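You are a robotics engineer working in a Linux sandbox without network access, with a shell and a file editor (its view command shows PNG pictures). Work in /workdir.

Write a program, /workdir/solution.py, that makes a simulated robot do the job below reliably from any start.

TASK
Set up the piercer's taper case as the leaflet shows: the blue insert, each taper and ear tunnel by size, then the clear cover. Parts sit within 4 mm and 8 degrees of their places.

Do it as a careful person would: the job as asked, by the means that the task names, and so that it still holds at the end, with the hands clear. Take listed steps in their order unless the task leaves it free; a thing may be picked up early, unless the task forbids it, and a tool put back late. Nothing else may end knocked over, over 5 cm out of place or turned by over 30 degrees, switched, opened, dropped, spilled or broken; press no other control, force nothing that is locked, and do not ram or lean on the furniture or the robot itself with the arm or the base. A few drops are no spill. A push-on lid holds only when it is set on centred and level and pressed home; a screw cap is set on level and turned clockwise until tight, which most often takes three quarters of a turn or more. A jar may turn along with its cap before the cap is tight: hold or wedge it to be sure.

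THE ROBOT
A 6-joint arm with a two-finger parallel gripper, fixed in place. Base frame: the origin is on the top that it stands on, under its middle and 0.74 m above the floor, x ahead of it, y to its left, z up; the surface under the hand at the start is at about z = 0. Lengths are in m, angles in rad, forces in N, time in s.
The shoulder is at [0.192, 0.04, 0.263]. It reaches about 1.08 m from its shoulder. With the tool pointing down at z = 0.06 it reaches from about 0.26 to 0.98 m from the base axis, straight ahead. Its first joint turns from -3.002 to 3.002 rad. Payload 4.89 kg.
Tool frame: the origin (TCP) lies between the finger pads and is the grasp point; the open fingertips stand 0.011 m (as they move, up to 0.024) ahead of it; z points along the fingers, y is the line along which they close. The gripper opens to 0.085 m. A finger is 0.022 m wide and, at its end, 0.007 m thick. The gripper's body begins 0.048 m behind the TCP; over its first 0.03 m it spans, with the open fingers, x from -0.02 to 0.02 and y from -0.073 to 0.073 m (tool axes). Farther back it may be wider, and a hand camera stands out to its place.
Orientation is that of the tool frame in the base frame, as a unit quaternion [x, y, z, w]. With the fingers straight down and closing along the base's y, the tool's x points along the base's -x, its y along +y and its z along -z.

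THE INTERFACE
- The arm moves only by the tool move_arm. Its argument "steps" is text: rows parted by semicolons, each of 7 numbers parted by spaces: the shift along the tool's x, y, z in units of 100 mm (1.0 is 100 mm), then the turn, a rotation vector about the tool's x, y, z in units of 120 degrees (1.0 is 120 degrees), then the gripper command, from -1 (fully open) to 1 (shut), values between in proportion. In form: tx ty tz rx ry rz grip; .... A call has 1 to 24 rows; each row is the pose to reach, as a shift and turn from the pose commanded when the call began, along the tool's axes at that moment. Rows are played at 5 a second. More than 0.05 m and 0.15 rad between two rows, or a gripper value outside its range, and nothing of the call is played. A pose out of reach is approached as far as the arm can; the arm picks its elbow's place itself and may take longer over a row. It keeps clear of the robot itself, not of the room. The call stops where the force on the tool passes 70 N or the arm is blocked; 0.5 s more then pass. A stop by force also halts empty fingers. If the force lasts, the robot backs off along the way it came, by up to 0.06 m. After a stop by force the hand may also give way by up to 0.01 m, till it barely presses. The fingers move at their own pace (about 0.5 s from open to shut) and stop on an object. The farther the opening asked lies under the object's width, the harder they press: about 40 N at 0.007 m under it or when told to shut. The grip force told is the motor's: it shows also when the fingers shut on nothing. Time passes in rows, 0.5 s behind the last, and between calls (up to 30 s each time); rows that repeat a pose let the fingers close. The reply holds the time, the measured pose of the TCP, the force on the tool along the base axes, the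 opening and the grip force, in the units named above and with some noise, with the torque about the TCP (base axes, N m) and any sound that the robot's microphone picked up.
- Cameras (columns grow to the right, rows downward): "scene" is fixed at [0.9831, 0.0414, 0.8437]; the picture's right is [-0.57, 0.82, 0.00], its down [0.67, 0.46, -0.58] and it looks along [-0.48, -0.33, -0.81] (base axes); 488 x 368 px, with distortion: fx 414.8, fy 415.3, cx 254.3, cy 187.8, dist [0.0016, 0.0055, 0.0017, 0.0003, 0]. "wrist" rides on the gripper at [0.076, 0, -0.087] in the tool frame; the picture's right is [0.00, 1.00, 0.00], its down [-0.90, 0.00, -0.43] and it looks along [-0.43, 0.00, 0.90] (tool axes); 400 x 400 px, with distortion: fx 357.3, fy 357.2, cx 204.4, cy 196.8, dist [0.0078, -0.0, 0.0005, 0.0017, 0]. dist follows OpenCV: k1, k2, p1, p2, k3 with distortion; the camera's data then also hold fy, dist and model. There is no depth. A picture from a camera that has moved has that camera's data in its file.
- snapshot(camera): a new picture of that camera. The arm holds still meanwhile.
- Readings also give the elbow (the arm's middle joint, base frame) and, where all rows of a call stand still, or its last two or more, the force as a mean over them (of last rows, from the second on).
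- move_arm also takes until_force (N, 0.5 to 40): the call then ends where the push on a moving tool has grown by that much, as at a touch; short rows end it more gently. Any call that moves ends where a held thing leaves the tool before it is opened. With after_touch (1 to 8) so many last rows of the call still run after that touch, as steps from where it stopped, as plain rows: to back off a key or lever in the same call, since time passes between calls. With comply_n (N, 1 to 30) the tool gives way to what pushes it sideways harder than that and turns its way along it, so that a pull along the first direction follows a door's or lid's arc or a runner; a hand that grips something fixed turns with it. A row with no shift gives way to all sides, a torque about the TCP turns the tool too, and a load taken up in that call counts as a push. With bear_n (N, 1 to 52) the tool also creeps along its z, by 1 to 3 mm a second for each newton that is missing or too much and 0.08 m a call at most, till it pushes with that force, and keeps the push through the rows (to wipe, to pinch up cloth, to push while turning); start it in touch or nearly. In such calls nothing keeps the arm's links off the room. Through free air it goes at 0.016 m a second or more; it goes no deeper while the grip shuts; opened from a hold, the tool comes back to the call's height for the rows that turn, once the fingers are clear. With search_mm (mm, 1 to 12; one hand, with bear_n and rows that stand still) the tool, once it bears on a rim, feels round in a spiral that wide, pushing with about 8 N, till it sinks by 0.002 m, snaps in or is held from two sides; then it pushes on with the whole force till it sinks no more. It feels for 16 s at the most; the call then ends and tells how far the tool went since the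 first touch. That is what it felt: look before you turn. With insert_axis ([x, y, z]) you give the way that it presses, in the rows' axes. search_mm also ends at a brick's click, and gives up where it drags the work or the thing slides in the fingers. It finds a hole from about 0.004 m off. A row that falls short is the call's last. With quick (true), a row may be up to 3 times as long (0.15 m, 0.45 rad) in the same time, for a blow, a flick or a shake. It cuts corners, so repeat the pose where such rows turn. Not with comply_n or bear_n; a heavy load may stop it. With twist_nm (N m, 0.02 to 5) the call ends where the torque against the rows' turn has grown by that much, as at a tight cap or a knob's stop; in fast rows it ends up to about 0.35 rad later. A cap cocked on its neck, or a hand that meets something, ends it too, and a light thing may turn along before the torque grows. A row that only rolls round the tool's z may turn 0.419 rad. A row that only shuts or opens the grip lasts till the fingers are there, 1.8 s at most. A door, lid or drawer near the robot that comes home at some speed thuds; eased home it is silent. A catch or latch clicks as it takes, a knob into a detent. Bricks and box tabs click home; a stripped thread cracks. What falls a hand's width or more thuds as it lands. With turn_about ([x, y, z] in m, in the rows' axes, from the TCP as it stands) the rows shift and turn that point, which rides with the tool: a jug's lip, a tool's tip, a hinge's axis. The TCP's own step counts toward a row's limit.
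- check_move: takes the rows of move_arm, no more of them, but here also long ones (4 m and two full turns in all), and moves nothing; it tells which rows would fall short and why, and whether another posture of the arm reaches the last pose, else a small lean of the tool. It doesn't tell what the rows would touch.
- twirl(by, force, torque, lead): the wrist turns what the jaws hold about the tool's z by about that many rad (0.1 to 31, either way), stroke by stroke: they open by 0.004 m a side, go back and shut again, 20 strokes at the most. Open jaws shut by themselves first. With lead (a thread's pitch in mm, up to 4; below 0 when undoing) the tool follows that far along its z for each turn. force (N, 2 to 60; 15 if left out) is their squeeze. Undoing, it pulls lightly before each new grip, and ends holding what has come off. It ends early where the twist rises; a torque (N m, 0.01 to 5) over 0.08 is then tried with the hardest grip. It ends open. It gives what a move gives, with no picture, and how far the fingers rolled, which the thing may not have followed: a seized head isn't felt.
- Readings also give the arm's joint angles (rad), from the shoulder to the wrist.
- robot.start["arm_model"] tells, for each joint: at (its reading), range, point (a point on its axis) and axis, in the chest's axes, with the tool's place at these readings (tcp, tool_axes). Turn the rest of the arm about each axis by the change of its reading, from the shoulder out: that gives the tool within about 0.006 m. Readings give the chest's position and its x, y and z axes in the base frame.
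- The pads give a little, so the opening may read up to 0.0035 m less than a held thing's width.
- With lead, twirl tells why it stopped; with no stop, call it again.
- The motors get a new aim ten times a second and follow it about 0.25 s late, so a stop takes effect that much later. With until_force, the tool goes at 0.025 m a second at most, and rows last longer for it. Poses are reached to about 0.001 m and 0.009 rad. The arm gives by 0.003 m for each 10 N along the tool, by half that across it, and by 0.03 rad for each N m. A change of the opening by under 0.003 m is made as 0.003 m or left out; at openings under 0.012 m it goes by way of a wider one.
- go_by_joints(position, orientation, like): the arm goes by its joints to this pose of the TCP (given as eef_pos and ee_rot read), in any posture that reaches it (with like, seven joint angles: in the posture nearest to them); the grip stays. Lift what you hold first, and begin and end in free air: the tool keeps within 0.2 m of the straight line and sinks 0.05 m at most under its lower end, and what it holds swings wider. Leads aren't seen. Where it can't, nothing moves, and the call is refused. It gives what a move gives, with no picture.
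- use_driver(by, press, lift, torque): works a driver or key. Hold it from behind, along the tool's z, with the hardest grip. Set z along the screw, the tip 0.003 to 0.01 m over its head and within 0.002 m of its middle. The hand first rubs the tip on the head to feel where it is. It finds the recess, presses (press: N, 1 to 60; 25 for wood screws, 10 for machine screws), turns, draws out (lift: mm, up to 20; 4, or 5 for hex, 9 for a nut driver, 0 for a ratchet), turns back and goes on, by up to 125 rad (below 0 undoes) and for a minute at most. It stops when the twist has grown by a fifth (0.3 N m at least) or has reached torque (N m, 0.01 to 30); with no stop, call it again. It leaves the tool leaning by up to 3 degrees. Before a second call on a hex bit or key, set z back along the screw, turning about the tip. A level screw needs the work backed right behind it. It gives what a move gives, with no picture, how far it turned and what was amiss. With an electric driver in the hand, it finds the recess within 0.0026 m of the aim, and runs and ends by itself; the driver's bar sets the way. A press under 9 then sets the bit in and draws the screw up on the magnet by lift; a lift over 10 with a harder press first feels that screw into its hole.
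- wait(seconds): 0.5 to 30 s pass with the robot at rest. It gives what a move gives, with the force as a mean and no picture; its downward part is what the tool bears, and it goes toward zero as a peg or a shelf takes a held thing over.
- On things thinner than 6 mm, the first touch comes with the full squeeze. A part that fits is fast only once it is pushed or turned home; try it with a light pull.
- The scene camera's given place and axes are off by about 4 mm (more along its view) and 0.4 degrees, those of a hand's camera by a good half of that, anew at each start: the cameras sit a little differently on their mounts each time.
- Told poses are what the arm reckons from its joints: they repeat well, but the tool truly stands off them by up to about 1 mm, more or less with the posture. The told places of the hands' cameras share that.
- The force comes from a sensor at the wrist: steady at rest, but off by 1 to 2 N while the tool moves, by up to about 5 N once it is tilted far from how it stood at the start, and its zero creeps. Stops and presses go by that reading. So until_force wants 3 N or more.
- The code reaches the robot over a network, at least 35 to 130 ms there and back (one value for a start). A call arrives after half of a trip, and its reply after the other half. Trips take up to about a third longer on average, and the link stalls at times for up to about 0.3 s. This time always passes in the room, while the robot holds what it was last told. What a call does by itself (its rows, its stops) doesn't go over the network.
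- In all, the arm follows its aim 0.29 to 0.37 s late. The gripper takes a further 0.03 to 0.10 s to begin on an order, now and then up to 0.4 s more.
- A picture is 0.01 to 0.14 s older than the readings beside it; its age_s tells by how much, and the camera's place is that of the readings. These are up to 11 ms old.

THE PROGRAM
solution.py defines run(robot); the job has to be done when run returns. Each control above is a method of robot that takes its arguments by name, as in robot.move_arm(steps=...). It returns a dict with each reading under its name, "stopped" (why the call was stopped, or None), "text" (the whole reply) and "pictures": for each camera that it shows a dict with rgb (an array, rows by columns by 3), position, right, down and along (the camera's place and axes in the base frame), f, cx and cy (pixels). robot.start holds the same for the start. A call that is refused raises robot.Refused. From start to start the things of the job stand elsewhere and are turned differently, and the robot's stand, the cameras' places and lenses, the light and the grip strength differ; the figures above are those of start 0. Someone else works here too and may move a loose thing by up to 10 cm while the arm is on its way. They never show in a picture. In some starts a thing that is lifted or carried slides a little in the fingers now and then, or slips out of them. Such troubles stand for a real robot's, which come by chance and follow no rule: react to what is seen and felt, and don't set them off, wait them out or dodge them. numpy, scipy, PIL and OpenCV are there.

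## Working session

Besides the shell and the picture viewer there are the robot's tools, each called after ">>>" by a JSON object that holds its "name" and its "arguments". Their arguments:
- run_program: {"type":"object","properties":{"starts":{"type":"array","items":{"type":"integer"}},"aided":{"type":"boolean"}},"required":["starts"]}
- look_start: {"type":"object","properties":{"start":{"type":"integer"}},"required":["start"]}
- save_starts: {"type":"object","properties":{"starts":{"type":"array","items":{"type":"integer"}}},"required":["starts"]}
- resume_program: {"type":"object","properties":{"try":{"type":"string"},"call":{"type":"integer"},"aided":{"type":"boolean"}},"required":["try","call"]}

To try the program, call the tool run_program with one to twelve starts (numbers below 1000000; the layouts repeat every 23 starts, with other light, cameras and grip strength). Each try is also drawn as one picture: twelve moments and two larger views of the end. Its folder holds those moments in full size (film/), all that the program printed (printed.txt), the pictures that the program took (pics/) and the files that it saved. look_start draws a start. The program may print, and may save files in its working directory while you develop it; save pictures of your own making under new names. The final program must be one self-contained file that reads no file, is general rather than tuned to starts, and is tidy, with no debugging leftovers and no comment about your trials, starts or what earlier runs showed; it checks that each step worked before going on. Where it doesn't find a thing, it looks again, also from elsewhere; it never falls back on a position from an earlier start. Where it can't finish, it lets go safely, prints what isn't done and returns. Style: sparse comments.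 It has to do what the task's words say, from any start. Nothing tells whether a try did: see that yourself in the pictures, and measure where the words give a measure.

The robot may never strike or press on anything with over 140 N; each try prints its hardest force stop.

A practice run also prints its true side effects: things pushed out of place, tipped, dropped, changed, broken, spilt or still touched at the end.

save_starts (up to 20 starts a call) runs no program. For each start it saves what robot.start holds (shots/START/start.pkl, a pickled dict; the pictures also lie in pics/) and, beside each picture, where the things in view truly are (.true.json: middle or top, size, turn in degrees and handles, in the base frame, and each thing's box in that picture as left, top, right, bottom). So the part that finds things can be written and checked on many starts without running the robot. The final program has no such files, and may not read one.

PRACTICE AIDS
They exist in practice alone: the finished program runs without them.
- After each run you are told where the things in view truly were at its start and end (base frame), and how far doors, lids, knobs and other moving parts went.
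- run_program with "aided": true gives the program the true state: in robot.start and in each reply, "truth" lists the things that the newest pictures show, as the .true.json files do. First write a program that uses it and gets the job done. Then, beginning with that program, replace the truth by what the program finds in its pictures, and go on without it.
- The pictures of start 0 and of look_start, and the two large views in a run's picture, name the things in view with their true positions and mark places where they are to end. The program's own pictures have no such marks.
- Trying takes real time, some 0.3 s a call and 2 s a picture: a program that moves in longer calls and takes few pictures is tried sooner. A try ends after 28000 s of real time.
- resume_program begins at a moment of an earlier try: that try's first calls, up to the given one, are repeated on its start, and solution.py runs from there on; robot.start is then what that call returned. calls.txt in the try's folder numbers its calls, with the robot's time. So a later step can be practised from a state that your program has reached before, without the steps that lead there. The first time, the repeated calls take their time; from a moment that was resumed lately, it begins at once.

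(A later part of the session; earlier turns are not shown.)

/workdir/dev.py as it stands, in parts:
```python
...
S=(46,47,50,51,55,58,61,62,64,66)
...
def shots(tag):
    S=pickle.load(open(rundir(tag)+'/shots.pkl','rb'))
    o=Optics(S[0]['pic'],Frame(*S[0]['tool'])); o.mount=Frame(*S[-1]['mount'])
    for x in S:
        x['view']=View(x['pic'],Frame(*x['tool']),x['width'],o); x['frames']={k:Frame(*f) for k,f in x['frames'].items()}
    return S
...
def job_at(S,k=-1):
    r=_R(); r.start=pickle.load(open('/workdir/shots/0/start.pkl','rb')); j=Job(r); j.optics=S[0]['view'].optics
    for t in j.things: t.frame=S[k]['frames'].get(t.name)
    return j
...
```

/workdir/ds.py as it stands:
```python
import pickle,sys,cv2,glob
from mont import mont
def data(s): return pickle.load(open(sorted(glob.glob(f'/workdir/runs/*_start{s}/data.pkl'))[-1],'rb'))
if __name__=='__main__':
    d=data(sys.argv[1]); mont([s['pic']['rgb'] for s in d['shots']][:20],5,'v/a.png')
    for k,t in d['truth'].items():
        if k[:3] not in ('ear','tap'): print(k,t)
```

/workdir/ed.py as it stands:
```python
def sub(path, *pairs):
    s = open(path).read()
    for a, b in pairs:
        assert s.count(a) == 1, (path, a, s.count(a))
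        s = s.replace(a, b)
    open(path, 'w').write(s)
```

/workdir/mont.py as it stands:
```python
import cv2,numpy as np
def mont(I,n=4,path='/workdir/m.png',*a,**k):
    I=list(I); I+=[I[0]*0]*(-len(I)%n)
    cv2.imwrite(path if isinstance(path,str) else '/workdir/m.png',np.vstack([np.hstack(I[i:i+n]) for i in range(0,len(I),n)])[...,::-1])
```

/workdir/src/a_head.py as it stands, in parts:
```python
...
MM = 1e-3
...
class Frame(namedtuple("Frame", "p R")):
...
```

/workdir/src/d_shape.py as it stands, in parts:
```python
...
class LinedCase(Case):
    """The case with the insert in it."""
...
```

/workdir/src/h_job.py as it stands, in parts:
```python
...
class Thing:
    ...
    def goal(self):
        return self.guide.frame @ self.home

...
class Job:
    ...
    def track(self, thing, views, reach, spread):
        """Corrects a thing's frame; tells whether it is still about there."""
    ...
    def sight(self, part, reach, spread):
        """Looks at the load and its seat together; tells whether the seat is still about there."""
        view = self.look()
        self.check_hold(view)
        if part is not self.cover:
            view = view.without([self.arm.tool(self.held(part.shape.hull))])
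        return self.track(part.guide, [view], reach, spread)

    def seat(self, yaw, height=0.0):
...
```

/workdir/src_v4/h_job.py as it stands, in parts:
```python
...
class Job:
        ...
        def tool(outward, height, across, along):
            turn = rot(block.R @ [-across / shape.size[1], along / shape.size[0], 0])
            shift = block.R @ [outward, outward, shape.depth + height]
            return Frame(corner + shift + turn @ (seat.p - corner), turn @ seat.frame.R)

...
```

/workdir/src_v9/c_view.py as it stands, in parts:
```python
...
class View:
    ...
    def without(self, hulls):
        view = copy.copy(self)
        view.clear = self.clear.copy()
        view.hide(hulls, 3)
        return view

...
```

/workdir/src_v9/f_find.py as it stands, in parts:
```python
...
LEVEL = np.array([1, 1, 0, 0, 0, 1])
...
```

View /workdir/m.png

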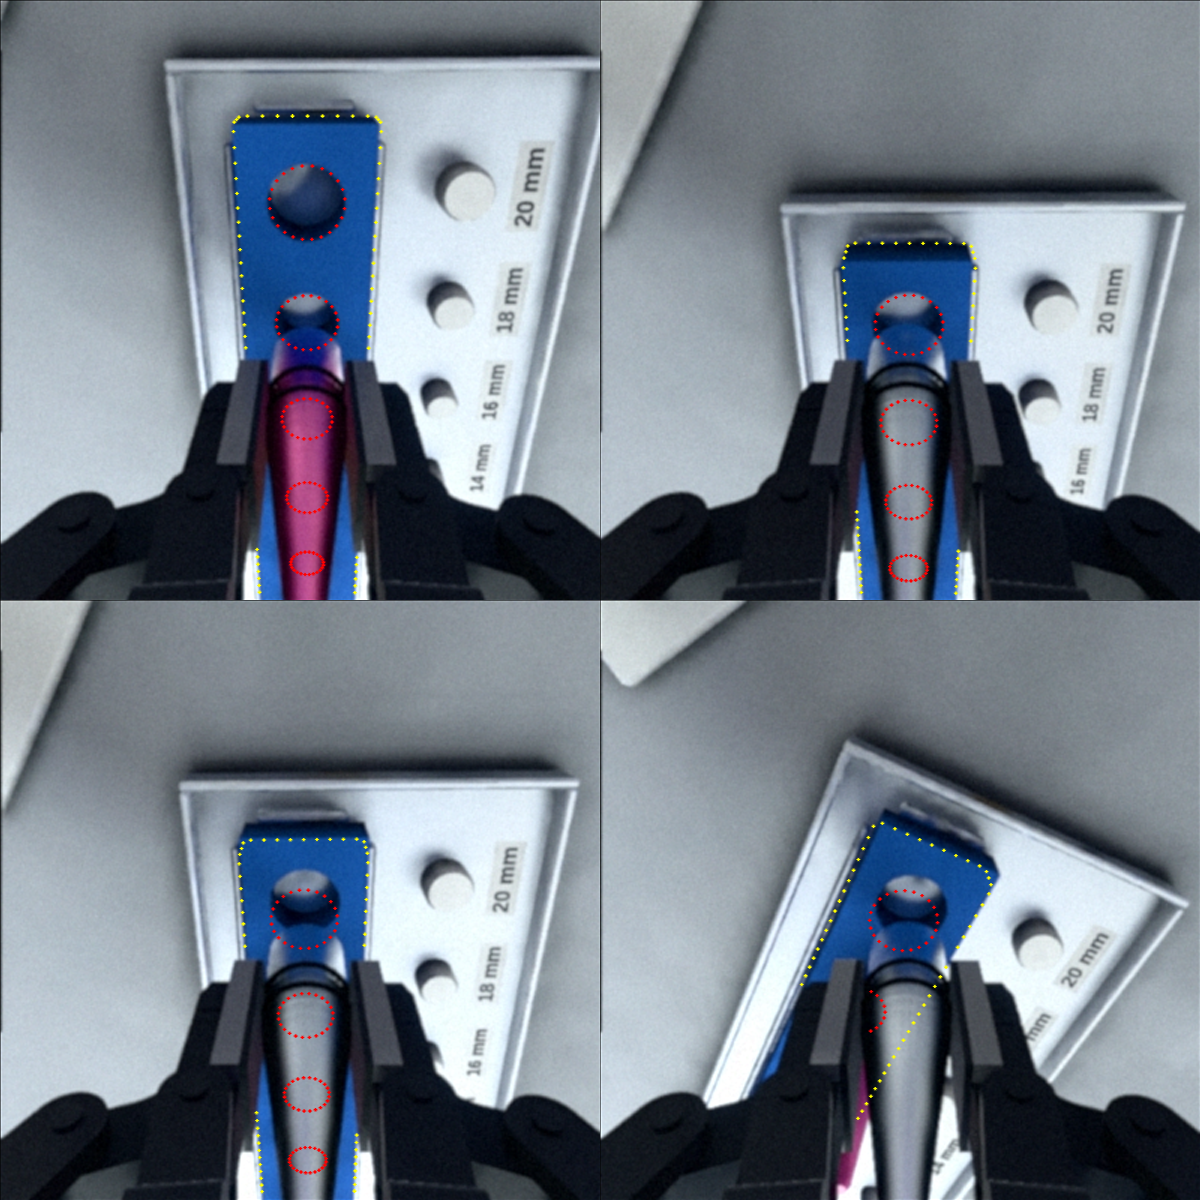

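```bash
cd /workdir; cat > t50.py <<'E'
from dev import *
import sys
res=[]
for d in sorted(glob.glob('runs/044_*')):
    tag=d.split('/')[-1]; S=shots(tag)
    for k,x in enumerate(S):
        if 'bring' in x['stack'] and 'sight' in x['stack'] and 'taper' in (x['load'] or ''):
            out=[]
            for mode in (0,1,2):
                j=job_at(S,k); j.case.shape=LinedCase()
                for t in j.things: t.placed=t.name in x['placed']
                part=[t for t in j.things if t.name==x['load']][0]; j.load=part; j.held=Frame(*x['held']); tool=Frame(*x['tool'])
                g0=part.goal.p
                v=x['view'].without([tool(j.held(part.shape.hull))])
                ok=j.track(j.insert if mode==0 else j.case,[v],8*MM,2*LEVEL)
                g1=part.goal.p
                y=S[k+1]; v2=y['view'].without([Frame(*y['tool'])(j.held(part.shape.hull))])
                ok2=j.track(j.insert if mode<2 else j.case,[v2],2*MM,LEVEL*(1,1,0,0,0,.3))
                out.append((ok,ok2,(g1-g0)[:2]*1e3,(part.goal.p-g0)[:2]*1e3))
            print(tag[4:],x['load'][:5],*[f"{int(a)}{int(b)} {c} {e} |" for a,b,c,e in out])
E
python3 t50.py
```

```text
start1004 10 mm 11 [-0.12  0.22] [-0.35  0.24] | 11 [ 0.34 -0.22] [-0.35  0.22] | 11 [ 0.34 -0.22] [ 0.06 -0.14] |
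start1004 12 mm 11 [-0.3   0.02] [-0.23  0.06] | 11 [ 0.08 -0.37] [-0.23  0.04] | 11 [ 0.08 -0.37] [ 0.17 -0.29] |
start1004 14 mm 11 [-0.42 -0.03] [-0.13  0.  ] | 11 [ 0.09 -0.1 ] [-0.11  0.01] | 11 [ 0.09 -0.1 ] [ 0.33 -0.04] |
start1004 16 mm 11 [-0.17 -0.  ] [0.05 0.21] | 11 [ 0.34 -0.46] [0.06 0.22] | 11 [ 0.34 -0.46] [ 0.43 -0.14] |
start1004 18 mm 11 [-0.26 -0.1 ] [-0.09 -0.1 ] | 11 [0.14 0.02] [-0.06 -0.08] | 11 [0.14 0.02] [0.3  0.01] |
start1004 20 mm 11 [-0.23  0.32] [0.16 0.53] | 11 [0.23 0.  ] [0.16 0.52] | 11 [0.23 0.  ] [0.57 0.24] |
start1009 10 mm 11 [-0.55 -0.08] [-0.38 -0.32] | 11 [-0.45 -0.12] [-0.39 -0.32] | 11 [-0.45 -0.12] [-0.25 -0.36] |
start1009 12 mm 11 [-0.01  0.07] [0.06 0.14] | 11 [0.11 0.07] [0.05 0.14] | 11 [0.11 0.07] [0.27 0.15] |
start1009 14 mm 11 [0.16 0.06] [0.21 0.2 ] | 11 [0.1  0.02] [0.23 0.2 ] | 11 [0.1  0.02] [0.22 0.21] |
start1009 16 mm 11 [ 0.24 -0.14] [0.   0.08] | 11 [ 0.44 -0.31] [0.01 0.08] | 11 [ 0.44 -0.31] [ 0.12 -0.02] |
start1009 18 mm 11 [-0.02  0.17] [0.15 0.3 ] | 11 [ 0.14 -0.07] [0.16 0.28] | 11 [ 0.14 -0.07] [ 0.23 -0.02] |
start1009 20 mm 11 [ 0.27 -0.27] [ 0.16 -0.07] | 11 [ 0.13 -0.11] [ 0.13 -0.05] | 11 [ 0.13 -0.11] [ 0.07 -0.04] |
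start171 10 mm 11 [-0.08 -0.09] [ 0.01 -0.11] | 11 [-0.16  0.3 ] [ 0.  -0.1] | 11 [-0.16  0.3 ] [-0.03  0.27] |
start171 12 mm 11 [0.11 0.54] [-0.03  0.4 ] | 11 [0.12 0.89] [-0.01  0.4 ] | 11 [0.12 0.89] [0.03 0.72] |
start171 14 mm 11 [0.08 0.54] [0.01 0.42] | 11 [0.07 0.8 ] [0.03 0.41] | 11 [0.07 0.8 ] [0.06 0.64] |
start171 16 mm 11 [0.25 0.03] [0.49 0.02] | 11 [0.18 0.3 ] [0.5  0.03] | 11 [0.18 0.3 ] [0.39 0.24] |
start171 18 mm 11 [0.21 0.21] [0.44 0.31] | 11 [0.16 0.28] [0.45 0.33] | 11 [0.16 0.28] [0.37 0.35] |
start171 20 mm 11 [-1.76  5.55] [-1.43  4.73] | 11 [0.57 0.17] [-0.31  2.09] | 11 [0.57 0.17] [0.51 0.08] |
start171 20 mm 11 [ 0.82 -3.42] [ 0.85 -3.35] | 11 [ 1.77 -4.5 ] [ 0.14 -3.12] | 11 [ 1.77 -4.5 ] [ 2.   -4.65] |
start183 10 mm 11 [-0.21 -0.52] [-0.07 -0.52] | 11 [ 0.1  -0.65] [-0.1 -0.5] | 11 [ 0.1  -0.65] [ 0.33 -0.64] |
start183 12 mm 11 [-0.39 -0.21] [-0.39 -0.09] | 11 [-0.06 -0.39] [-0.43 -0.06] | 11 [-0.06 -0.39] [-0.11 -0.24] |
start183 14 mm 11 [-0.28  0.17] [ 0.01 -0.18] | 11 [0.28 0.05] [-0.01 -0.18] | 11 [0.28 0.05] [ 0.54 -0.4 ] |
start183 16 mm 11 [-0.48 -0.08] [-0.72 -0.35] | 11 [-0.18 -0.32] [-0.72 -0.35] | 11 [-0.18 -0.32] [-0.31 -0.5 ] |
start183 18 mm 11 [-0.48  0.36] [-0.32 -0.01] | 11 [-0.16  0.05] [-0.31 -0.01] | 11 [-0.16  0.05] [ 0.04 -0.34] |
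start183 20 mm 11 [-0.25 -0.2 ] [-0.56  0.07] | 11 [-0.   -0.53] [-0.56  0.07] | 11 [-0.   -0.53] [-0.15 -0.17] |
start184 10 mm 11 [-0.06 -0.16] [ 0.05 -0.51] | 11 [ 0.47 -0.08] [ 0.08 -0.48] | 11 [ 0.47 -0.08] [ 0.56 -0.38] |
start184 12 mm 11 [ 0.09 -0.1 ] [ 0.15 -0.14] | 11 [ 0.67 -0.03] [ 0.2  -0.12] | 11 [ 0.67 -0.03] [ 0.66 -0.06] |
start184 14 mm 11 [ 0.02 -0.28] [ 0.03 -0.14] | 11 [ 0.55 -0.14] [ 0.06 -0.12] | 11 [ 0.55 -0.14] [ 0.54 -0.11] |
start184 16 mm 11 [ 0.04 -0.22] [-0.08  0.19] | 11 [ 0.52 -0.21] [-0.07  0.19] | 11 [ 0.52 -0.21] [0.35 0.13] |
start184 18 mm 11 [ 0.44 -0.17] [ 0.38 -0.25] | 11 [ 0.39 -0.21] [ 0.37 -0.25] | 11 [ 0.39 -0.21] [ 0.26 -0.26] |
start184 20 mm 11 [-0.23  0.09] [-0.22 -0.01] | 11 [0.04 0.05] [-0.2  -0.01] | 11 [0.04 0.05] [ 0.06 -0.03] |
start185 10 mm 11 [-0.24  0.04] [-0.06 -0.2 ] | 11 [ 0.42 -0.16] [-0.05 -0.21] | 11 [ 0.42 -0.16] [ 0.6  -0.44] |
start185 12 mm 11 [-0.13 -0.12] [-0.17 -0.09] | 11 [ 0.5 -0.3] [-0.16 -0.1 ] | 11 [ 0.5 -0.3] [ 0.4  -0.22] |
start185 14 mm 11 [-0.31  0.11] [ 0.07 -0.08] | 11 [ 0.29 -0.05] [ 0.07 -0.08] | 11 [ 0.29 -0.05] [ 0.64 -0.24] |
start185 16 mm 11 [-0.25  0.04] [-0.28 -0.02] | 11 [ 0.37 -0.13] [-0.24 -0.02] | 11 [ 0.37 -0.13] [ 0.25 -0.15] |
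start185 18 mm 11 [-0.1  -0.13] [-0.27  0.03] | 11 [ 0.42 -0.11] [-0.25  0.01] | 11 [ 0.42 -0.11] [0.25 0.02] |
start185 20 mm 11 [-0.2   0.09] [-0.28  0.07] | 11 [ 0.29 -0.12] [-0.28  0.01] | 11 [ 0.29 -0.12] [ 0.18 -0.08] |
```

```bash
cd /workdir; cat > t50.py <<'E'
from dev import *
import sys
res=[]
for d in sorted(glob.glob('runs/044_*')):
    tag=d.split('/')[-1]; S=shots(tag)
    for k,x in enumerate(S):
        if 'bring' in x['stack'] and 'sight' in x['stack'] and 'taper' in (x['load'] or ''):
            out=[]
            for mode in (0,3):
                j=job_at(S,k); j.case.shape=LinedCase()
                for t in j.things: t.placed=t.name in x['placed']
                part=[t for t in j.things if t.name==x['load']][0]; j.load=part; j.held=Frame(*x['held']); tool=Frame(*x['tool'])
                g0=part.goal.p
                v=x['view'].without([tool(j.held(part.shape.hull))])
                ok=j.track(j.insert if mode==0 else j.case,[v],8*MM,2*LEVEL)
                if mode==3: j.track(j.insert,[v],0,2*LEVEL)
                g1=part.goal.p
                y=S[k+1]; v2=y['view'].without([Frame(*y['tool'])(j.held(part.shape.hull))])
                ok2=j.track(j.insert if mode<2 else j.case,[v2],2*MM,LEVEL*(1,1,0,0,0,.3))
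                if mode==3: j.track(j.insert,[v2],0,LEVEL*(1,1,0,0,0,.3))
                out.append((ok,ok2,(g1-g0)[:2]*1e3,(part.goal.p-g0)[:2]*1e3))
            dd=np.linalg.norm(out[0][3]-out[1][3])
            if dd>.1: print(tag[4:],x['load'][:5],*[f"{int(a)}{int(b)} {c} {e} |" for a,b,c,e in out])
E
python3 t50.py; grep -n "LEVEL =" src/*.py; grep -h "track case" runs/044_*/log.txt | awk '{for(i=1;i<=NF;i++) if($i=="q") print $(i+1)}' | sort -n | head -5
```

```text
start171 18 mm 11 [0.21 0.21] [0.44 0.31] | 11 [0.21 0.22] [0.49 0.21] |
start171 20 mm 11 [-1.76  5.55] [-1.43  4.73] | 11 [ 0.93 -0.47] [ 0.56 -0.04] |
start171 20 mm 11 [ 0.82 -3.42] [ 0.85 -3.35] | 11 [ 1.77 -4.5 ] [ 2.   -4.65] |
src/f_find.py:3:LEVEL = np.array([1, 1, 0, 0, 0, 1])
0.50
0.54
0.60
0.60
0.61
```

```bash
cd /workdir; cp -r src src_v10; python3 - <<'E'
from ed import sub
sub('src/h_job.py',("""        return self.track(part.guide, [view], reach, spread)
""","""        seen = self.track(self.case, [view], reach, spread)
        if seen and part.guide is self.insert:
            self.track(self.insert, [view], 0, spread)
        return seen
"""))
E
./build.sh; grep -n "def sight" -A12 src/h_job.py
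```

```text
1738 solution.py
373:    def sight(self, part, reach, spread):
374-        """Looks at the load and its seat together; tells whether the seat is still about there."""
375-        view = self.look()
376-        self.check_hold(view)
377-        if part is not self.cover:
378-            view = view.without([self.arm.tool(self.held(part.shape.hull))])
379-        seen = self.track(self.case, [view], reach, spread)
380-        if seen and part.guide is self.insert:
381-            self.track(self.insert, [view], 0, spread)
382-        return seen
383-
384-    def seat(self, yaw, height=0.0):
385-        return setting(self.load.shape, self.held, self.load.goal, yaw).shifted(height * UP)
```

>>> {"name": "run_program", "arguments": {"starts": [186,187,188,189,190,191,192,193,194,195,196,197], "aided": true}}

```text
start 186: the program ran to its end; ended at 10402 s after 5155 calls; force stops 0; side effects: none; picture: runs/045_start186/film.png
truly, at the start (base frame, m): taper case middle [0.692, -0.198, 0.007], turned -180.0 degrees; taper insert middle [0.721, -0.336, 0.008], turned 177.0 degrees; taper middle [0.935, -0.232, 0.041], turned -144.0 degrees; ear tunnel middle [0.439, -0.244, 0.014], turned 179.0 degrees; taper middle [0.925, -0.312, 0.042], turned -144.0 degrees; ear tunnel middle [0.494, -0.191, 0.014], turned 179.0 degrees; taper middle [1.015, -0.245, 0.044], turned -144.0 degrees; ear tunnel middle [0.435, -0.035, 0.008], turned 42.0 degrees; taper middle [0.98, -0.199, 0.045], turned -144.0 degrees; ear tunnel middle [0.378, -0.216, 0.014], turned -53.0 degrees; taper middle [0.97, -0.279, 0.047], turned -144.0 degrees; ear tunnel middle [0.493, -0.245, 0.014], turned 179.0 degrees; taper middle [0.896, -0.02, 0.042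], turned -28.0 degrees; ear tunnel middle [0.575, -0.016, 0.008], turned 169.0 degrees; case cover middle [0.383, -0.376, 0.058], turned 160.0 degrees
truly, at the end (base frame, m): taper case middle [0.678, -0.197, 0.007], turned -180.0 degrees; taper insert middle [0.677, -0.219, 0.012], turned -180.0 degrees; taper middle [0.765, -0.218, 0.039], turned 147.0 degrees; ear tunnel middle [0.6, -0.06, 0.008], turned -69.0 degrees; taper middle [0.733, -0.218, 0.04], turned -168.0 degrees; ear tunnel middle [0.734, -0.173, 0.012], turned 177.0 degrees; taper middle [0.699, -0.219, 0.042], turned -78.0 degrees; ear tunnel middle [0.699, -0.173, 0.012], turned 15.0 degrees; taper middle [0.664, -0.219, 0.043], turned -154.0 degrees; ear tunnel middle [0.664, -0.173, 0.012], turned -107.0 degrees; taper middle [0.628, -0.22, 0.045], turned -129.0 degrees; ear tunnel middle [0.628, -0.174, 0.012], turned -26.0 degrees; taper middle [0.591, -0.22, 0.046], turned -123.0 degrees; ear tunnel middle [0.591, -0.174, 0.012], turned -158.0 degrees; case cover middle [0.383, -0.376, 0.058], turned 160.0 degrees; twine reel middle [0.34, -0.56, 0.03], turned 130.0 degrees
0 mm ear tunnel does not stay in its place.
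Trying again, as something is in the way.
Trying again, as the 12 mm ear tunnel does not stay in its place.
Trying again, as the 12 mm ear tunnel does not stay in its place.
Trying again, as something is in the way.
Trying again, as the 12 mm ear tunnel does not stay in its place.
Trying again, as something is in the way.
Trying again, as something is in the way.
Trying again, as the 14 mm ear tunnel does not stay in its place.
Trying again, as the 14 mm ear tunnel does not stay in its place.
Trying again, as something is in the way.
Trying again, as something is in the way.
Trying again, as the 16 mm ear tunnel does not stay in its place.
Trying again, as the 16 mm ear tunnel does not stay in its place.
Trying again, as something is in the way.
Trying again, as the 18 mm ear tunnel does not stay in its place.
Trying again, as the 18 mm ear tunnel does not stay in its place.
Trying again, as something is in the way.
Trying again, as the 10 mm ear tunnel does not stay in its place.
Trying again, as the 10 mm ear tunnel does not stay in its place.
Trying again, as the 10 mm ear tunnel does not stay in its place.
Trying again, as the 10 mm ear tunnel slid in the fingers.
Trying again, as the 12 mm ear tunnel does not stay in its place.
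Trying again, as the 12 mm ear tunnel does not stay in its place.
Trying again, as the 12 mm ear tunnel does not stay in its place.
Trying again, as the 12 mm ear tunnel does not stay in its place.
Trying again, as the 14 mm ear tunnel does not stay in its place.
Trying again, as something is in the way.
Trying again, as something is in the way.
Trying again, as the 14 mm ear tunnel does not stay in its place.
Trying again, as the 16 mm ear tunnel does not stay in its place.
Trying again, as the 16 mm ear tunnel does not stay in its place.
Trying again, as something is in the way.
Trying again, as something is in the way.
Trying again, as the 18 mm ear tunnel does not stay in its place.
Trying again, as something is in the way.
Trying again, as something is in the way.
Trying again, as something is in the way.
Trying again, as the 20 mm ear tunnel was not gripped.
Trying again, as there is no free way.
Trying again, as the 20 mm ear tunnel was not gripped.
Trying again, as the 20 mm ear tunnel was not found.
Stopped: the 10 mm ear tunnel could not be put in.
Not in place: 10 mm ear tunnel, 12 mm ear tunnel, 14 mm ear tunnel, 16 mm ear tunnel, 18 mm ear tunnel, 20 mm ear tunnel, cover

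start 187: the program ran to its end; ended at 1211 s after 636 calls; force stops 0; side effects: none; picture: runs/045_start187/film.png
truly, at the start (base frame, m): taper case middle [0.705, -0.111, 0.007], turned 43.0 degrees; taper insert middle [0.723, -0.286, 0.008], turned -4.0 degrees; taper middle [0.959, -0.188, 0.041], turned 165.0 degrees; ear tunnel middle [0.409, -0.245, 0.014], turned 101.0 degrees; taper middle [0.891, -0.23, 0.042], turned 165.0 degrees; ear tunnel middle [0.529, -0.124, 0.008], turned 74.0 degrees; taper middle [0.999, -0.258, 0.044], turned 165.0 degrees; ear tunnel middle [0.463, 0.027, 0.008], turned -24.0 degrees; taper middle [1.014, -0.202, 0.045], turned 165.0 degrees; ear tunnel middle [0.322, -0.226, 0.008], turned -177.0 degrees; taper middle [0.945, -0.244, 0.047], turned 165.0 degrees; ear tunnel middle [0.498, -0.231, 0.014], turned -83.0 degrees; taper middle [0.896, -0.096, 0.042], turned -83.0 degrees; ear tunnel middle [0.419, -0.177, 0.014], turned 136.0 degrees; case cover middle [0.425, -0.39, 0.058], turned 162.0 degrees
truly, at the end (base frame, m): taper case middle [0.703, -0.112, 0.007], turned 43.0 degrees; taper insert middle [0.689, -0.096, 0.012], turned 43.0 degrees; taper middle [0.625, -0.156, 0.039], turned 74.0 degrees; ear tunnel middle [0.656, -0.189, 0.012], turned -82.0 degrees; taper middle [0.649, -0.134, 0.04], turned 74.0 degrees; ear tunnel middle [0.679, -0.168, 0.012], turned 17.0 degrees; taper middle [0.673, -0.111, 0.042], turned 29.0 degrees; ear tunnel middle [0.703, -0.145, 0.012], turned -96.0 degrees; taper middle [0.699, -0.087, 0.043], turned 74.0 degrees; ear tunnel middle [0.729, -0.121, 0.012], turned 20.0 degrees; taper middle [0.725, -0.063, 0.045], turned 74.0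 degrees; ear tunnel middle [0.756, -0.097, 0.012], turned -92.0 degrees; taper middle [0.751, -0.037, 0.046], turned -175.0 degrees; ear tunnel middle [0.782, -0.071, 0.012], turned 95.0 degrees; case cover middle [0.703, -0.113, 0.062], turned -137.0 degrees; drying rack middle [0.952, -0.216, 0.009], turned 165.0 degrees
Trying again, as the load slipped.
Trying again, as the 16 mm ear tunnel is no longer where it was.
The case is set up.

start 188: the program ran to its end; ended at 1114 s after 610 calls; force stops 0; side effects: none; picture: runs/045_start188/film.png
truly, at the start (base frame, m): taper case middle [0.695, -0.147, 0.007], turned 91.0 degrees; taper insert middle [0.717, -0.351, 0.008], turned -24.0 degrees; taper middle [0.936, -0.112, 0.041], turned -156.0 degrees; ear tunnel middle [0.446, -0.303, 0.008], turned -1.0 degrees; taper middle [0.908, -0.188, 0.042], turned -156.0 degrees; ear tunnel middle [0.517, -0.188, 0.014], turned 80.0 degrees; taper middle [1.011, -0.142, 0.044], turned -156.0 degrees; ear tunnel middle [0.416, -0.096, 0.014], turned 112.0 degrees; taper middle [0.987, -0.089, 0.045], turned -156.0 degrees; ear tunnel middle [0.351, -0.292, 0.008], turned 68.0 degrees; taper middle [0.959, -0.165, 0.047], turned -156.0 degrees; ear tunnel middle [0.517, -0.312, 0.008], turned -42.0 degrees; taper middle [0.885, -0.135, 0.048], turned -156.0 degrees; ear tunnel middle [0.467, -0.128, 0.014], turned -19.0 degrees; case cover middle [0.425, -0.406, 0.058], turned 0.0 degrees; drip board middle [0.443, -0.159, 0.003], turned 152.0 degrees
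truly, at the end (base frame, m): taper case middle [0.696, -0.149, 0.007], turned 90.0 degrees; taper insert middle [0.673, -0.15, 0.012], turned 90.0 degrees; taper middle [0.674, -0.238, 0.039], turned 127.0 degrees; ear tunnel middle [0.72, -0.236, 0.012], turned 124.0 degrees; taper middle [0.674, -0.205, 0.04], turned 129.0 degrees; ear tunnel middle [0.72, -0.205, 0.012], turned 80.0 degrees; taper middle [0.674, -0.171, 0.042], turned 84.0 degrees; ear tunnel middle [0.72, -0.171, 0.012], turned 111.0 degrees; taper middle [0.673, -0.136, 0.043], turned 115.0 degrees; ear tunnel middle [0.72, -0.136, 0.012], turned 32.0 degrees; taper middle [0.673, -0.1, 0.045], turned 114.0 degrees; ear tunnel middle [0.719, -0.099, 0.012], turned -92.0 degrees; taper middle [0.673, -0.063, 0.046], turned -66.0 degrees; ear tunnel middle [0.719, -0.063, 0.012], turned 17.0 degrees; case cover middle [0.695, -0.15, 0.062], turned -90.0 degrees; leaflet middle [0.797, -0.534, 0.133], turned -178.0 degrees
Trying again, as the load slipped.
The case is set up.

start 189: the program did not end by itself; ended at 8670 s after 4781 calls; force stops 0; side effects: none; picture: runs/045_start189/film.png
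truly, at the start (base frame, m): taper case middle [0.604, -0.132, 0.007], turned 139.0 degrees; taper insert middle [0.603, -0.327, 0.008], turned 178.0 degrees; taper middle [0.851, -0.229, 0.041], turned -172.0 degrees; ear tunnel middle [0.311, -0.252, 0.014], turned 28.0 degrees; taper middle [0.803, -0.294, 0.042], turned -172.0 degrees; ear tunnel middle [0.441, -0.134, 0.008], turned 66.0 degrees; taper middle [0.914, -0.279, 0.044], turned -172.0 degrees; ear tunnel middle [0.309, -0.049, 0.008], turned -150.0 degrees; taper middle [0.906, -0.222, 0.045], turned -172.0 degrees; ear tunnel middle [0.235, -0.254, 0.009], turned -97.0 degrees; taper middle [0.858, -0.287, 0.047], turned -172.0 degrees; ear tunnel middle [0.422, -0.248, 0.011], turned -98.0 degrees; taper middle [0.824, -0.084, 0.042], turned 50.0 degrees; ear tunnel middle [0.365, -0.135, 0.008], turned 180.0 degrees; case cover middle [0.326, -0.379, 0.058], turned 11.0 degrees; drip board middle [0.334, -0.224, 0.003], turned 179.0 degrees
truly, at the end (base frame, m): taper case middle [0.548, -0.198, 0.007], turned 103.0 degrees; taper insert middle [0.543, -0.201, 0.022], turned 104.0 degrees; taper middle [0.481, -0.297, 0.01], turned -74.0 degrees; ear tunnel middle [0.606, -0.275, 0.012], turned -58.0 degrees; taper middle [0.51, -0.261, 0.017], turned -101.0 degrees; ear tunnel middle [0.585, -0.247, 0.012], turned -19.0 degrees; taper middle [0.494, -0.234, 0.02], turned -96.0 degrees; ear tunnel middle [0.498, -0.279, 0.008], turned -54.0 degrees; taper middle [0.485, -0.199, 0.022], turned -85.0 degrees; ear tunnel middle [0.585, -0.181, 0.012], turned -167.0 degrees; taper middle [0.475, -0.163, 0.022], turned -88.0 degrees; ear tunnel middle [0.56, -0.145, 0.012], turned 71.0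 degrees; taper middle [0.536, -0.114, 0.043], turned 114.0 degrees; ear tunnel middle [0.552, -0.109, 0.012], turned 177.0 degrees; case cover middle [0.326, -0.379, 0.058], turned 11.0 degrees; drip board middle [0.334, -0.224, 0.003], turned 179.0 degrees
mething is in the way.
Trying again, as the 20 mm ear tunnel is no longer where it was.
Trying again, as something is in the way.
Trying again, as something is in the way.
Trying again, as something is in the way.
Trying again, as something is in the way.
Trying again, as something is in the way.
Trying again, as something is in the way.
Trying again, as something is in the way.
Trying again, as something is in the way.
Trying again, as something is in the way.
Trying again, as something is in the way.
Trying again, as something is in the way.
Trying again, as something is in the way.
Trying again, as something is in the way.
Trying again, as something is in the way.
Trying again, as something is in the way.
Trying again, as something is in the way.
Trying again, as something is in the way.
Trying again, as the 18 mm ear tunnel is no longer where it was.
Trying again, as something is in the way.
Trying again, as the move ended early (out of reach).
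Trying again, as something is in the way.
Trying again, as something is in the way.
Trying again, as something is in the way.
Trying again, as something is in the way.
Trying again, as something is in the way.
Trying again, as something is in the way.
Trying again, as something is in the way.
Trying again, as something is in the way.
Trying again, as something is in the way.
Trying again, as something is in the way.
Trying again, as something is in the way.
Trying again, as something is in the way.
Trying again, as something is in the way.
Trying again, as the 18 mm ear tunnel was not gripped.
Trying again, as something is in the way.
Trying again, as something is in the way.
Trying again, as something is in the way.
Trying again, as the 20 mm ear tunnel was not gripped.
Trying again, as the 20 mm ear tunnel was not gripped.
Trying again, as something is in the way.
Trying again, as something is in the way.
Trying again, as something is in the way.
Trying again, as something is in the way.
Trying again, as something is in the way.
Trying again, as something is in the way.
Trying again, as something is in the way.
Trying again, as something is in the way.
Trying again, as something is in the way.
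Trying again, as something is in the way.
Trying again, as something is in the way.
Trying again, as something is in the way.
Trying again, as the 20 mm ear tunnel was not found.
Stopped: the 12 mm ear tunnel could not be put in.
Not in place: 12 mm ear tunnel, 14 mm ear tunnel, 18 mm ear tunnel, 20 mm ear tunnel, cover

start 190: the program ran to its end; ended at 12777 s after 6390 calls; force stops 0; side effects: none; picture: runs/045_start190/film.png
truly, at the start (base frame, m): taper case middle [0.6, -0.157, 0.007], turned -180.0 degrees; taper insert middle [0.613, -0.279, 0.008], turned -164.0 degrees; taper middle [0.887, -0.202, 0.041], turned 163.0 degrees; ear tunnel middle [0.334, -0.169, 0.014], turned 121.0 degrees; taper middle [0.816, -0.24, 0.042], turned 163.0 degrees; ear tunnel middle [0.509, -0.032, 0.008], turned -129.0 degrees; taper middle [0.923, -0.274, 0.044], turned 163.0 degrees; ear tunnel middle [0.193, -0.171, 0.008], turned 60.0 degrees; taper middle [0.94, -0.218, 0.045], turned 163.0 degrees; ear tunnel middle [0.299, -0.184, 0.014], turned -142.0 degrees; taper middle [0.87, -0.257, 0.047], turned 163.0 degrees; ear tunnel middle [0.409, -0.191, 0.012], turned -4.0 degrees; taper middle [0.771, 0.019, 0.042], turned -79.0 degrees; ear tunnel middle [0.374, -0.103, 0.014], turned -62.0 degrees; case cover middle [0.278, -0.35, 0.058], turned -5.0 degrees; twine reel middle [0.24, -0.51, 0.03], turned 130.0 degrees
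truly, at the end (base frame, m): taper case middle [0.598, -0.155, 0.007], turned 179.0 degrees; taper insert middle [0.598, -0.177, 0.012], turned 179.0 degrees; taper middle [0.689, -0.181, 0.039], turned 33.0 degrees; ear tunnel middle [0.686, -0.132, 0.012], turned -148.0 degrees; taper middle [0.654, -0.178, 0.04], turned 32.0 degrees; ear tunnel middle [0.654, -0.131, 0.012], turned -71.0 degrees; taper middle [0.62, -0.177, 0.042], turned 37.0 degrees; ear tunnel middle [0.621, -0.131, 0.012], turned 129.0 degrees; taper middle [0.585, -0.176, 0.043], turned -99.0 degrees; ear tunnel middle [0.586, -0.131, 0.012], turned 42.0 degrees; taper middle [0.55, -0.176, 0.045], turned 72.0 degrees; ear tunnel middle [0.549, -0.13, 0.012], turned -100.0 degrees; taper middle [0.512, -0.175, 0.046], turned 9.0 degrees; ear tunnel middle [0.512, -0.13, 0.012], turned -43.0 degrees; case cover middle [0.278, -0.35, 0.058], turned -5.0 degrees; drying rack middle [0.878, -0.229, 0.009], turned 163.0 degrees
 12 mm ear tunnel does not stay in its place.
Trying again, as the 14 mm ear tunnel does not stay in its place.
Trying again, as the 14 mm ear tunnel does not stay in its place.
Trying again, as the 14 mm ear tunnel does not stay in its place.
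Trying again, as the 14 mm ear tunnel does not stay in its place.
Trying again, as the 16 mm ear tunnel does not stay in its place.
Trying again, as something is in the way.
Trying again, as the 16 mm ear tunnel does not stay in its place.
Trying again, as something is in the way.
Trying again, as the 18 mm ear tunnel does not stay in its place.
Trying again, as the 18 mm ear tunnel does not stay in its place.
Trying again, as the 18 mm ear tunnel does not stay in its place.
Trying again, as the 20 mm ear tunnel was not gripped.
Trying again, as something is in the way.
Trying again, as something is in the way.
Trying again, as the 20 mm ear tunnel is no longer where it was.
Trying again, as the 10 mm ear tunnel does not stay in its place.
Trying again, as the 10 mm ear tunnel does not stay in its place.
Trying again, as the 10 mm ear tunnel does not stay in its place.
Trying again, as the 10 mm ear tunnel does not stay in its place.
Trying again, as the 12 mm ear tunnel does not stay in its place.
Trying again, as the 12 mm ear tunnel does not go in.
Trying again, as the 12 mm ear tunnel does not stay in its place.
Trying again, as the 12 mm ear tunnel does not stay in its place.
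Trying again, as the 14 mm ear tunnel does not stay in its place.
Trying again, as the 14 mm ear tunnel does not stay in its place.
Trying again, as the 14 mm ear tunnel does not stay in its place.
Trying again, as the 14 mm ear tunnel does not stay in its place.
Trying again, as something is in the way.
Trying again, as something is in the way.
Trying again, as the 16 mm ear tunnel does not stay in its place.
Trying again, as the 16 mm ear tunnel does not stay in its place.
Trying again, as something is in the way.
Trying again, as something is in the way.
Trying again, as the 18 mm ear tunnel does not stay in its place.
Trying again, as the 18 mm ear tunnel does not stay in its place.
Trying again, as the 20 mm ear tunnel was not gripped.
Trying again, as something is in the way.
Trying again, as something is in the way.
Trying again, as something is in the way.
Stopped: the 10 mm ear tunnel could not be put in.
Not in place: 10 mm ear tunnel, 12 mm ear tunnel, 14 mm ear tunnel, 16 mm ear tunnel, 18 mm ear tunnel, 20 mm ear tunnel, cover

start 191: the program ran to its end; ended at 1153 s after 605 calls; force stops 0; side effects: none; picture: runs/045_start191/film.png
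truly, at the start (base frame, m): taper case middle [0.659, -0.144, 0.007], turned -49.0 degrees; taper insert middle [0.667, -0.345, 0.008], turned 2.0 degrees; taper middle [0.915, -0.226, 0.041], turned -173.0 degrees; ear tunnel middle [0.385, -0.217, 0.014], turned 179.0 degrees; taper middle [0.867, -0.291, 0.042], turned -173.0 degrees; ear tunnel middle [0.525, -0.311, 0.008], turned 129.0 degrees; taper middle [0.978, -0.277, 0.044], turned -173.0 degrees; ear tunnel middle [0.375, -0.08, 0.008], turned 87.0 degrees; taper middle [0.971, -0.219, 0.045], turned -173.0 degrees; ear tunnel middle [0.343, -0.225, 0.014], turned 66.0 degrees; taper middle [0.922, -0.284, 0.047], turned -173.0 degrees; ear tunnel middle [0.425, -0.25, 0.012], turned 36.0 degrees; taper middle [0.881, -0.123, 0.042], turned -75.0 degrees; ear tunnel middle [0.397, -0.129, 0.011], turned 34.0 degrees; case cover middle [0.359, -0.372, 0.058], turned -165.0 degrees; drip board middle [0.386, -0.19, 0.003], turned 179.0 degrees
truly, at the end (base frame, m): taper case middle [0.661, -0.145, 0.007], turned -49.0 degrees; taper insert middle [0.677, -0.131, 0.012], turned -49.0 degrees; taper middle [0.62, -0.065, 0.039], turned 78.0 degrees; ear tunnel middle [0.584, -0.094, 0.012], turned 175.0 degrees; taper middle [0.64, -0.088, 0.04], turned 94.0 degrees; ear tunnel middle [0.605, -0.117, 0.012], turned 96.0 degrees; taper middle [0.663, -0.114, 0.042], turned -71.0 degrees; ear tunnel middle [0.628, -0.143, 0.012], turned 52.0 degrees; taper middle [0.685, -0.14, 0.043], turned 18.0 degrees; ear tunnel middle [0.651, -0.171, 0.012], turned 88.0 degrees; taper middle [0.709, -0.168, 0.045], turned -87.0 degrees; ear tunnel middle [0.674, -0.197, 0.012], turned 145.0 degrees; taper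 middle [0.734, -0.196, 0.046], turned 12.0 degrees; ear tunnel middle [0.699, -0.225, 0.012], turned 170.0 degrees; case cover middle [0.662, -0.146, 0.062], turned 131.0 degrees; drying rack middle [0.919, -0.255, 0.009], turned -173.0 degrees
The case is set up.

start 192: the program ran to its end; ended at 1100 s after 597 calls; force stops 0; side effects: none; picture: runs/045_start192/film.png
truly, at the start (base frame, m): taper case middle [0.664, -0.157, 0.007], turned 85.0 degrees; taper insert middle [0.7, -0.325, 0.008], turned -180.0 degrees; taper middle [0.962, -0.177, 0.041], turned 170.0 degrees; ear tunnel middle [0.46, -0.228, 0.014], turned -180.0 degrees; taper middle [0.897, -0.225, 0.042], turned 170.0 degrees; ear tunnel middle [0.536, -0.084, 0.008], turned 117.0 degrees; taper middle [1.007, -0.244, 0.044], turned 170.0 degrees; ear tunnel middle [0.363, -0.209, 0.008], turned 97.0 degrees; taper middle [1.017, -0.187, 0.045], turned 170.0 degrees; ear tunnel middle [0.348, -0.16, 0.008], turned -119.0 degrees; taper middle [0.952, -0.235, 0.047], turned 170.0 degrees; ear tunnel middle [0.514, -0.228, 0.014], turned -180.0 degrees; taper middle [0.813, -0.135, 0.042], turned -102.0 degrees; ear tunnel middle [0.487, -0.025, 0.008], turned -84.0 degrees; case cover middle [0.439, -0.393, 0.058], turned 157.0 degrees; drip board middle [0.46, -0.201, 0.003], turned -180.0 degrees
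truly, at the end (base frame, m): taper case middle [0.664, -0.154, 0.007], turned 85.0 degrees; taper insert middle [0.643, -0.153, 0.012], turned 85.0 degrees; taper middle [0.635, -0.24, 0.039], turned 44.0 degrees; ear tunnel middle [0.68, -0.244, 0.012], turned -5.0 degrees; taper middle [0.638, -0.208, 0.04], turned 74.0 degrees; ear tunnel middle [0.683, -0.211, 0.012], turned 111.0 degrees; taper middle [0.64, -0.174, 0.042], turned 59.0 degrees; ear tunnel middle [0.686, -0.178, 0.012], turned -1.0 degrees; taper middle [0.644, -0.139, 0.043], turned 74.0 degrees; ear tunnel middle [0.69, -0.143, 0.012], turned -124.0 degrees; taper middle [0.648, -0.103, 0.045], turned 75.0 degrees; ear tunnel middle [0.693, -0.107, 0.012], turned 150.0 degrees; taper middle [0.651, -0.066, 0.046], turned 163.0 degrees; ear tunnel middle [0.697, -0.07, 0.012], turned -54.0 degrees; case cover middle [0.665, -0.152, 0.062], turned 85.0 degrees; drip board middle [0.46, -0.201, 0.003], turned -180.0 degrees
The case is set up.

start 193: the program ran to its end; ended at 1158 s after 612 calls; force stops 0; side effects: none; picture: runs/045_start193/film.png
truly, at the start (base frame, m): taper case middle [0.643, -0.197, 0.007], turned 62.0 degrees; taper insert middle [0.657, -0.39, 0.008], turned -173.0 degrees; taper middle [0.889, -0.219, 0.041], turned 160.0 degrees; ear tunnel middle [0.389, -0.227, 0.014], turned 178.0 degrees; taper middle [0.816, -0.253, 0.042], turned 160.0 degrees; ear tunnel middle [0.522, -0.01, 0.008], turned -101.0 degrees; taper middle [0.921, -0.293, 0.044], turned 160.0 degrees; ear tunnel middle [0.344, -0.166, 0.014], turned -172.0 degrees; taper middle [0.942, -0.238, 0.045], turned 160.0 degrees; ear tunnel middle [0.335, -0.225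, 0.014], turned 178.0 degrees; taper middle [0.869, -0.273, 0.047], turned 160.0 degrees; ear tunnel middle [0.469, -0.211, 0.014], turned 172.0 degrees; taper middle [0.886, -0.105, 0.011], turned 163.0 degrees; ear tunnel middle [0.472, -0.015, 0.008], turned 83.0 degrees; case cover middle [0.366, -0.362, 0.058], turned 168.0 degrees; drip board middle [0.39, -0.2, 0.003], turned 178.0 degrees
truly, at the end (base frame, m): taper case middle [0.643, -0.197, 0.007], turned 62.0 degrees; taper insert middle [0.624, -0.187, 0.012], turned 62.0 degrees; taper middle [0.583, -0.264, 0.039], turned -152.0 degrees; ear tunnel middle [0.623, -0.286, 0.012], turned -15.0 degrees; taper middle [0.598, -0.236, 0.04], turned -124.0 degrees; ear tunnel middle [0.639, -0.258, 0.012], turned -130.0 degrees; taper middle [0.615, -0.206, 0.042], turned -153.0 degrees; ear tunnel middle [0.654, -0.228, 0.012], turned 160.0 degrees; taper middle [0.629, -0.176, 0.043], turned -124.0 degrees; ear tunnel middle [0.67, -0.197, 0.012], turned 176.0 degrees; taper middle [0.646, -0.144, 0.045], turned -124.0 degrees; ear tunnel middle [0.687, -0.165, 0.012], turned 149.0 degrees; taper middle [0.664, -0.111, 0.046], turned -39.0 degrees; ear tunnel middle [0.704, -0.132, 0.012], turned 90.0 degrees; case cover middle [0.643, -0.198, 0.062], turned -118.0 degrees; leaflet middle [0.722, -0.538, 0.133], turned -180.0 degrees
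The case is set up.

start 194: the program ran to its end; ended at 1494 s after 776 calls; force stops 0; side effects: none; picture: runs/045_start194/film.png
truly, at the start (base frame, m): taper case middle [0.637, -0.08, 0.007], turned -65.0 degrees; taper insert middle [0.568, -0.263, 0.008], turned 2.0 degrees; taper middle [0.871, -0.171, 0.041], turned 171.0 degrees; ear tunnel middle [0.348, -0.156, 0.014], turned 107.0 degrees; taper middle [0.806, -0.219, 0.042], turned 171.0 degrees; ear tunnel middle [0.46, -0.011, 0.008], turned 144.0 degrees; taper middle [0.917, -0.237, 0.044], turned 171.0 degrees; ear tunnel middle [0.332, -0.054, 0.008], turned 117.0 degrees; taper middle [0.926, -0.179, 0.045], turned 171.0 degrees; ear tunnel middle [0.306, -0.178, 0.014], turned 180.0 degrees; taper middle [0.862, -0.228, 0.047], turned 171.0 degrees; ear tunnel middle [0.414, -0.178, 0.014], turned 180.0 degrees; taper middle [0.841, -0.08, 0.042], turned 30.0 degrees; ear tunnel middle [0.391, -0.056, 0.008], turned -178.0 degrees; case cover middle [0.293, -0.284, 0.058], turned -174.0 degrees; drip board middle [0.36, -0.151, 0.003], turned 180.0 degrees
truly, at the end (base frame, m): taper case middle [0.638, -0.08, 0.007], turned -65.0 degrees; taper insert middle [0.658, -0.07, 0.012], turned -65.0 degrees; taper middle [0.62, 0.009, 0.039], turned -103.0 degrees; ear tunnel middle [0.579, -0.01, 0.012], turned 88.0 degrees; taper middle [0.634, -0.02, 0.04], turned -103.0 degrees; ear tunnel middle [0.593, -0.039, 0.012], turned 164.0 degrees; taper middle [0.648, -0.051, 0.042], turned -103.0 degrees; ear tunnel middle [0.607, -0.07, 0.012], turned -119.0 degrees; taper middle [0.663, -0.082, 0.043], turned -102.0 degrees; ear tunnel middle [0.622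, -0.102, 0.012], turned -82.0 degrees; taper middle [0.679, -0.115, 0.045], turned 76.0 degrees; ear tunnel middle [0.637, -0.134, 0.012], turned 150.0 degrees; taper middle [0.694, -0.149, 0.046], turned 115.0 degrees; ear tunnel middle [0.653, -0.168, 0.012], turned 173.0 degrees; case cover middle [0.639, -0.081, 0.062], turned 116.0 degrees; drying rack middle [0.866, -0.199, 0.009], turned 171.0 degrees
Trying again, as the 14 mm ear tunnel is no longer where it was.
Trying again, as the load slipped.
Trying again, as the load slipped.
The case is set up.

start 195: the program ran to its end; ended at 1009 s after 542 calls; force stops 0; side effects: none; picture: runs/045_start195/film.png
truly, at the start (base frame, m): taper case middle [0.604, -0.104, 0.007], turned -75.0 degrees; taper insert middle [0.665, -0.357, 0.008], turned -163.0 degrees; taper middle [0.907, -0.219, 0.041], turned -154.0 degrees; ear tunnel middle [0.41, -0.228, 0.014], turned 180.0 degrees; taper middle [0.882, -0.295, 0.042], turned -154.0 degrees; ear tunnel middle [0.464, -0.174, 0.014], turned 180.0 degrees; taper middle [0.983, -0.247, 0.044], turned -154.0 degrees; ear tunnel middle [0.318, -0.059, 0.008], turned 77.0 degrees; taper middle [0.958, -0.195, 0.045], turned -154.0 degrees; ear tunnel middle [0.298, -0.185, 0.008], turned 36.0 degrees; taper middle [0.933, -0.271, 0.047], turned -154.0 degrees; ear tunnel middle [0.464, -0.228, 0.014], turned 180.0 degrees; taper middle [0.76, -0.207, 0.042], turned 82.0 degrees; ear tunnel middle [0.392, -0.107, 0.008], turned -122.0 degrees; case cover middle [0.369, -0.336, 0.058], turned -174.0 degrees; drip board middle [0.41, -0.201, 0.003], turned 180.0 degrees
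truly, at the end (base frame, m): taper case middle [0.605, -0.106, 0.007], turned -75.0 degrees; taper insert middle [0.627, -0.1, 0.012], turned -75.0 degrees; taper middle [0.604, -0.015, 0.039], turned -35.0 degrees; ear tunnel middle [0.559, -0.027, 0.012], turned -60.0 degrees; taper middle [0.612, -0.046, 0.04], turned 86.0 degrees; ear tunnel middle [0.567, -0.058, 0.012], turned 151.0 degrees; taper middle [0.621, -0.079, 0.042], turned 26.0 degrees; ear tunnel middle [0.576, -0.09, 0.012], turned 52.0 degrees; taper middle [0.63, -0.112, 0.043], turned -64.0 degrees; ear tunnel middle [0.585, -0.124, 0.012], turned 65.0 degrees; taper middle [0.64, -0.147, 0.045], turned -64.0 degrees; ear tunnel middle [0.595, -0.159, 0.012], turned 160.0 degrees; taper middle [0.65, -0.183, 0.046], turned 172.0 degrees; ear tunnel middle [0.604, -0.196, 0.012], turned -87.0 degrees; case cover middle [0.605, -0.106, 0.062], turned 105.0 degrees; drip board middle [0.41, -0.201, 0.003], turned -180.0 degrees
The case is set up.

start 196: the program ran to its end; ended at 1048 s after 556 calls; force stops 0; side effects: none; picture: runs/045_start196/film.png
truly, at the start (base frame, m): taper case middle [0.521, -0.085, 0.007], turned -106.0 degrees; taper insert middle [0.501, -0.294, 0.008], turned -171.0 degrees; taper middle [0.76, -0.251, 0.041], turned -170.0 degrees; ear tunnel middle [0.27, -0.262, 0.014], turned -19.0 degrees; taper middle [0.715, -0.317, 0.042], turned -170.0 degrees; ear tunnel middle [0.398, -0.041, 0.008], turned -96.0 degrees; taper middle [0.825, -0.298, 0.044], turned -170.0 degrees; taper middle [0.815, -0.241, 0.045], turned -170.0 degrees; ear tunnel middle [0.236, -0.284, 0.014], turned -164.0 degrees; taper middle [0.77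, -0.308, 0.047], turned -170.0 degrees; ear tunnel middle [0.34, -0.253, 0.014], turned -164.0 degrees; taper middle [0.678, -0.058, 0.042], turned -126.0 degrees; ear tunnel middle [0.273, -0.069, 0.008], turned 176.0 degrees; case cover middle [0.294, -0.452, 0.058], turned -88.0 degrees
truly, at the end (base frame, m): taper case middle [0.521, -0.084, 0.007], turned -106.0 degrees; taper insert middle [0.543, -0.091, 0.012], turned -106.0 degrees; taper middle [0.567, -0.007, 0.039], turned -67.0 degrees; ear tunnel middle [0.523, 0.007, 0.012], turned -36.0 degrees; taper middle [0.558, -0.037, 0.04], turned -96.0 degrees; ear tunnel middle [0.513, -0.024, 0.012], turned -143.0 degrees; taper middle [0.549, -0.07, 0.042], turned 39.0 degrees; ear tunnel middle [0.505, -0.056, 0.012], turned -173.0 degrees; taper middle [0.539, -0.104, 0.043], turned -96.0 degrees; ear tunnel middle [0.495, -0.09, 0.012], turned -109.0 degrees; taper middle [0.529, -0.138, 0.045], turned -77.0 degrees; ear tunnel middle [0.484, -0.125, 0.012], turned 171.0 degrees; taper middle [0.519, -0.174, 0.046], turned -37.0 degrees; ear tunnel middle [0.475, -0.16, 0.012], turned 24.0 degrees; case cover middle [0.521, -0.083, 0.062], turned -106.0 degrees; drip board middle [0.28, -0.242, 0.003], turned -164.0 degrees
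The case is set up.

start 197: the program ran to its end; ended at 1065 s after 576 calls; force stops 0; side effects: none; picture: runs/045_start197/film.png
truly, at the start (base frame, m): taper case middle [0.616, -0.19, 0.007], turned 179.0 degrees; taper insert middle [0.651, -0.338, 0.008], turned -26.0 degrees; taper middle [0.877, -0.246, 0.041], turned 167.0 degrees; ear tunnel middle [0.335, -0.199, 0.014], turned -52.0 degrees; taper middle [0.81, -0.29, 0.042], turned 167.0 degrees; ear tunnel middle [0.422, -0.174, 0.014], turned 76.0 degrees; taper middle [0.919, -0.315, 0.044], turned 167.0 degrees; ear tunnel middle [0.274, -0.279, 0.008], turned 167.0 degrees; taper middle [0.932, -0.258, 0.045], turned 167.0 degrees; ear tunnel middle [0.301, -0.184, 0.014], turned 64.0 degrees; taper middle [0.864, -0.302, 0.047], turned 167.0 degrees; ear tunnel middle [0.459, -0.204, 0.012], turned 152.0 degrees; taper middle [0.751, -0.031, 0.042], turned -7.0 degrees; ear tunnel middle [0.35, -0.126, 0.014], turned 12.0 degrees; case cover middle [0.342, -0.39, 0.058], turned -166.0 degrees; drip board middle [0.378, -0.173, 0.003], turned 165.0 degrees
truly, at the end (base frame, m): taper case middle [0.617, -0.19, 0.007], turned 179.0 degrees; taper insert middle [0.617, -0.212, 0.012], turned 179.0 degrees; taper middle [0.704, -0.213, 0.039], turned 46.0 degrees; ear tunnel middle [0.705, -0.168, 0.012], turned 20.0 degrees; taper middle [0.672, -0.213, 0.04], turned -134.0 degrees; ear tunnel middle [0.673, -0.168, 0.012], turned 75.0 degrees; taper middle [0.638, -0.212, 0.042], turned -134.0 degrees; ear tunnel middle [0.64, -0.167, 0.012], turned 156.0 degrees; taper middle [0.603, -0.211, 0.043], turned -104.0 degrees; ear tunnel middle [0.605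, -0.166, 0.012], turned 54.0 degrees; taper middle [0.567, -0.211, 0.045], turned -104.0 degrees; ear tunnel middle [0.569, -0.165, 0.012], turned -127.0 degrees; taper middle [0.53, -0.209, 0.046], turned -100.0 degrees; ear tunnel middle [0.531, -0.164, 0.012], turned 62.0 degrees; case cover middle [0.617, -0.189, 0.062], turned 179.0 degrees; drying rack middle [0.871, -0.274, 0.009], turned 167.0 degrees
The case is set up.
```

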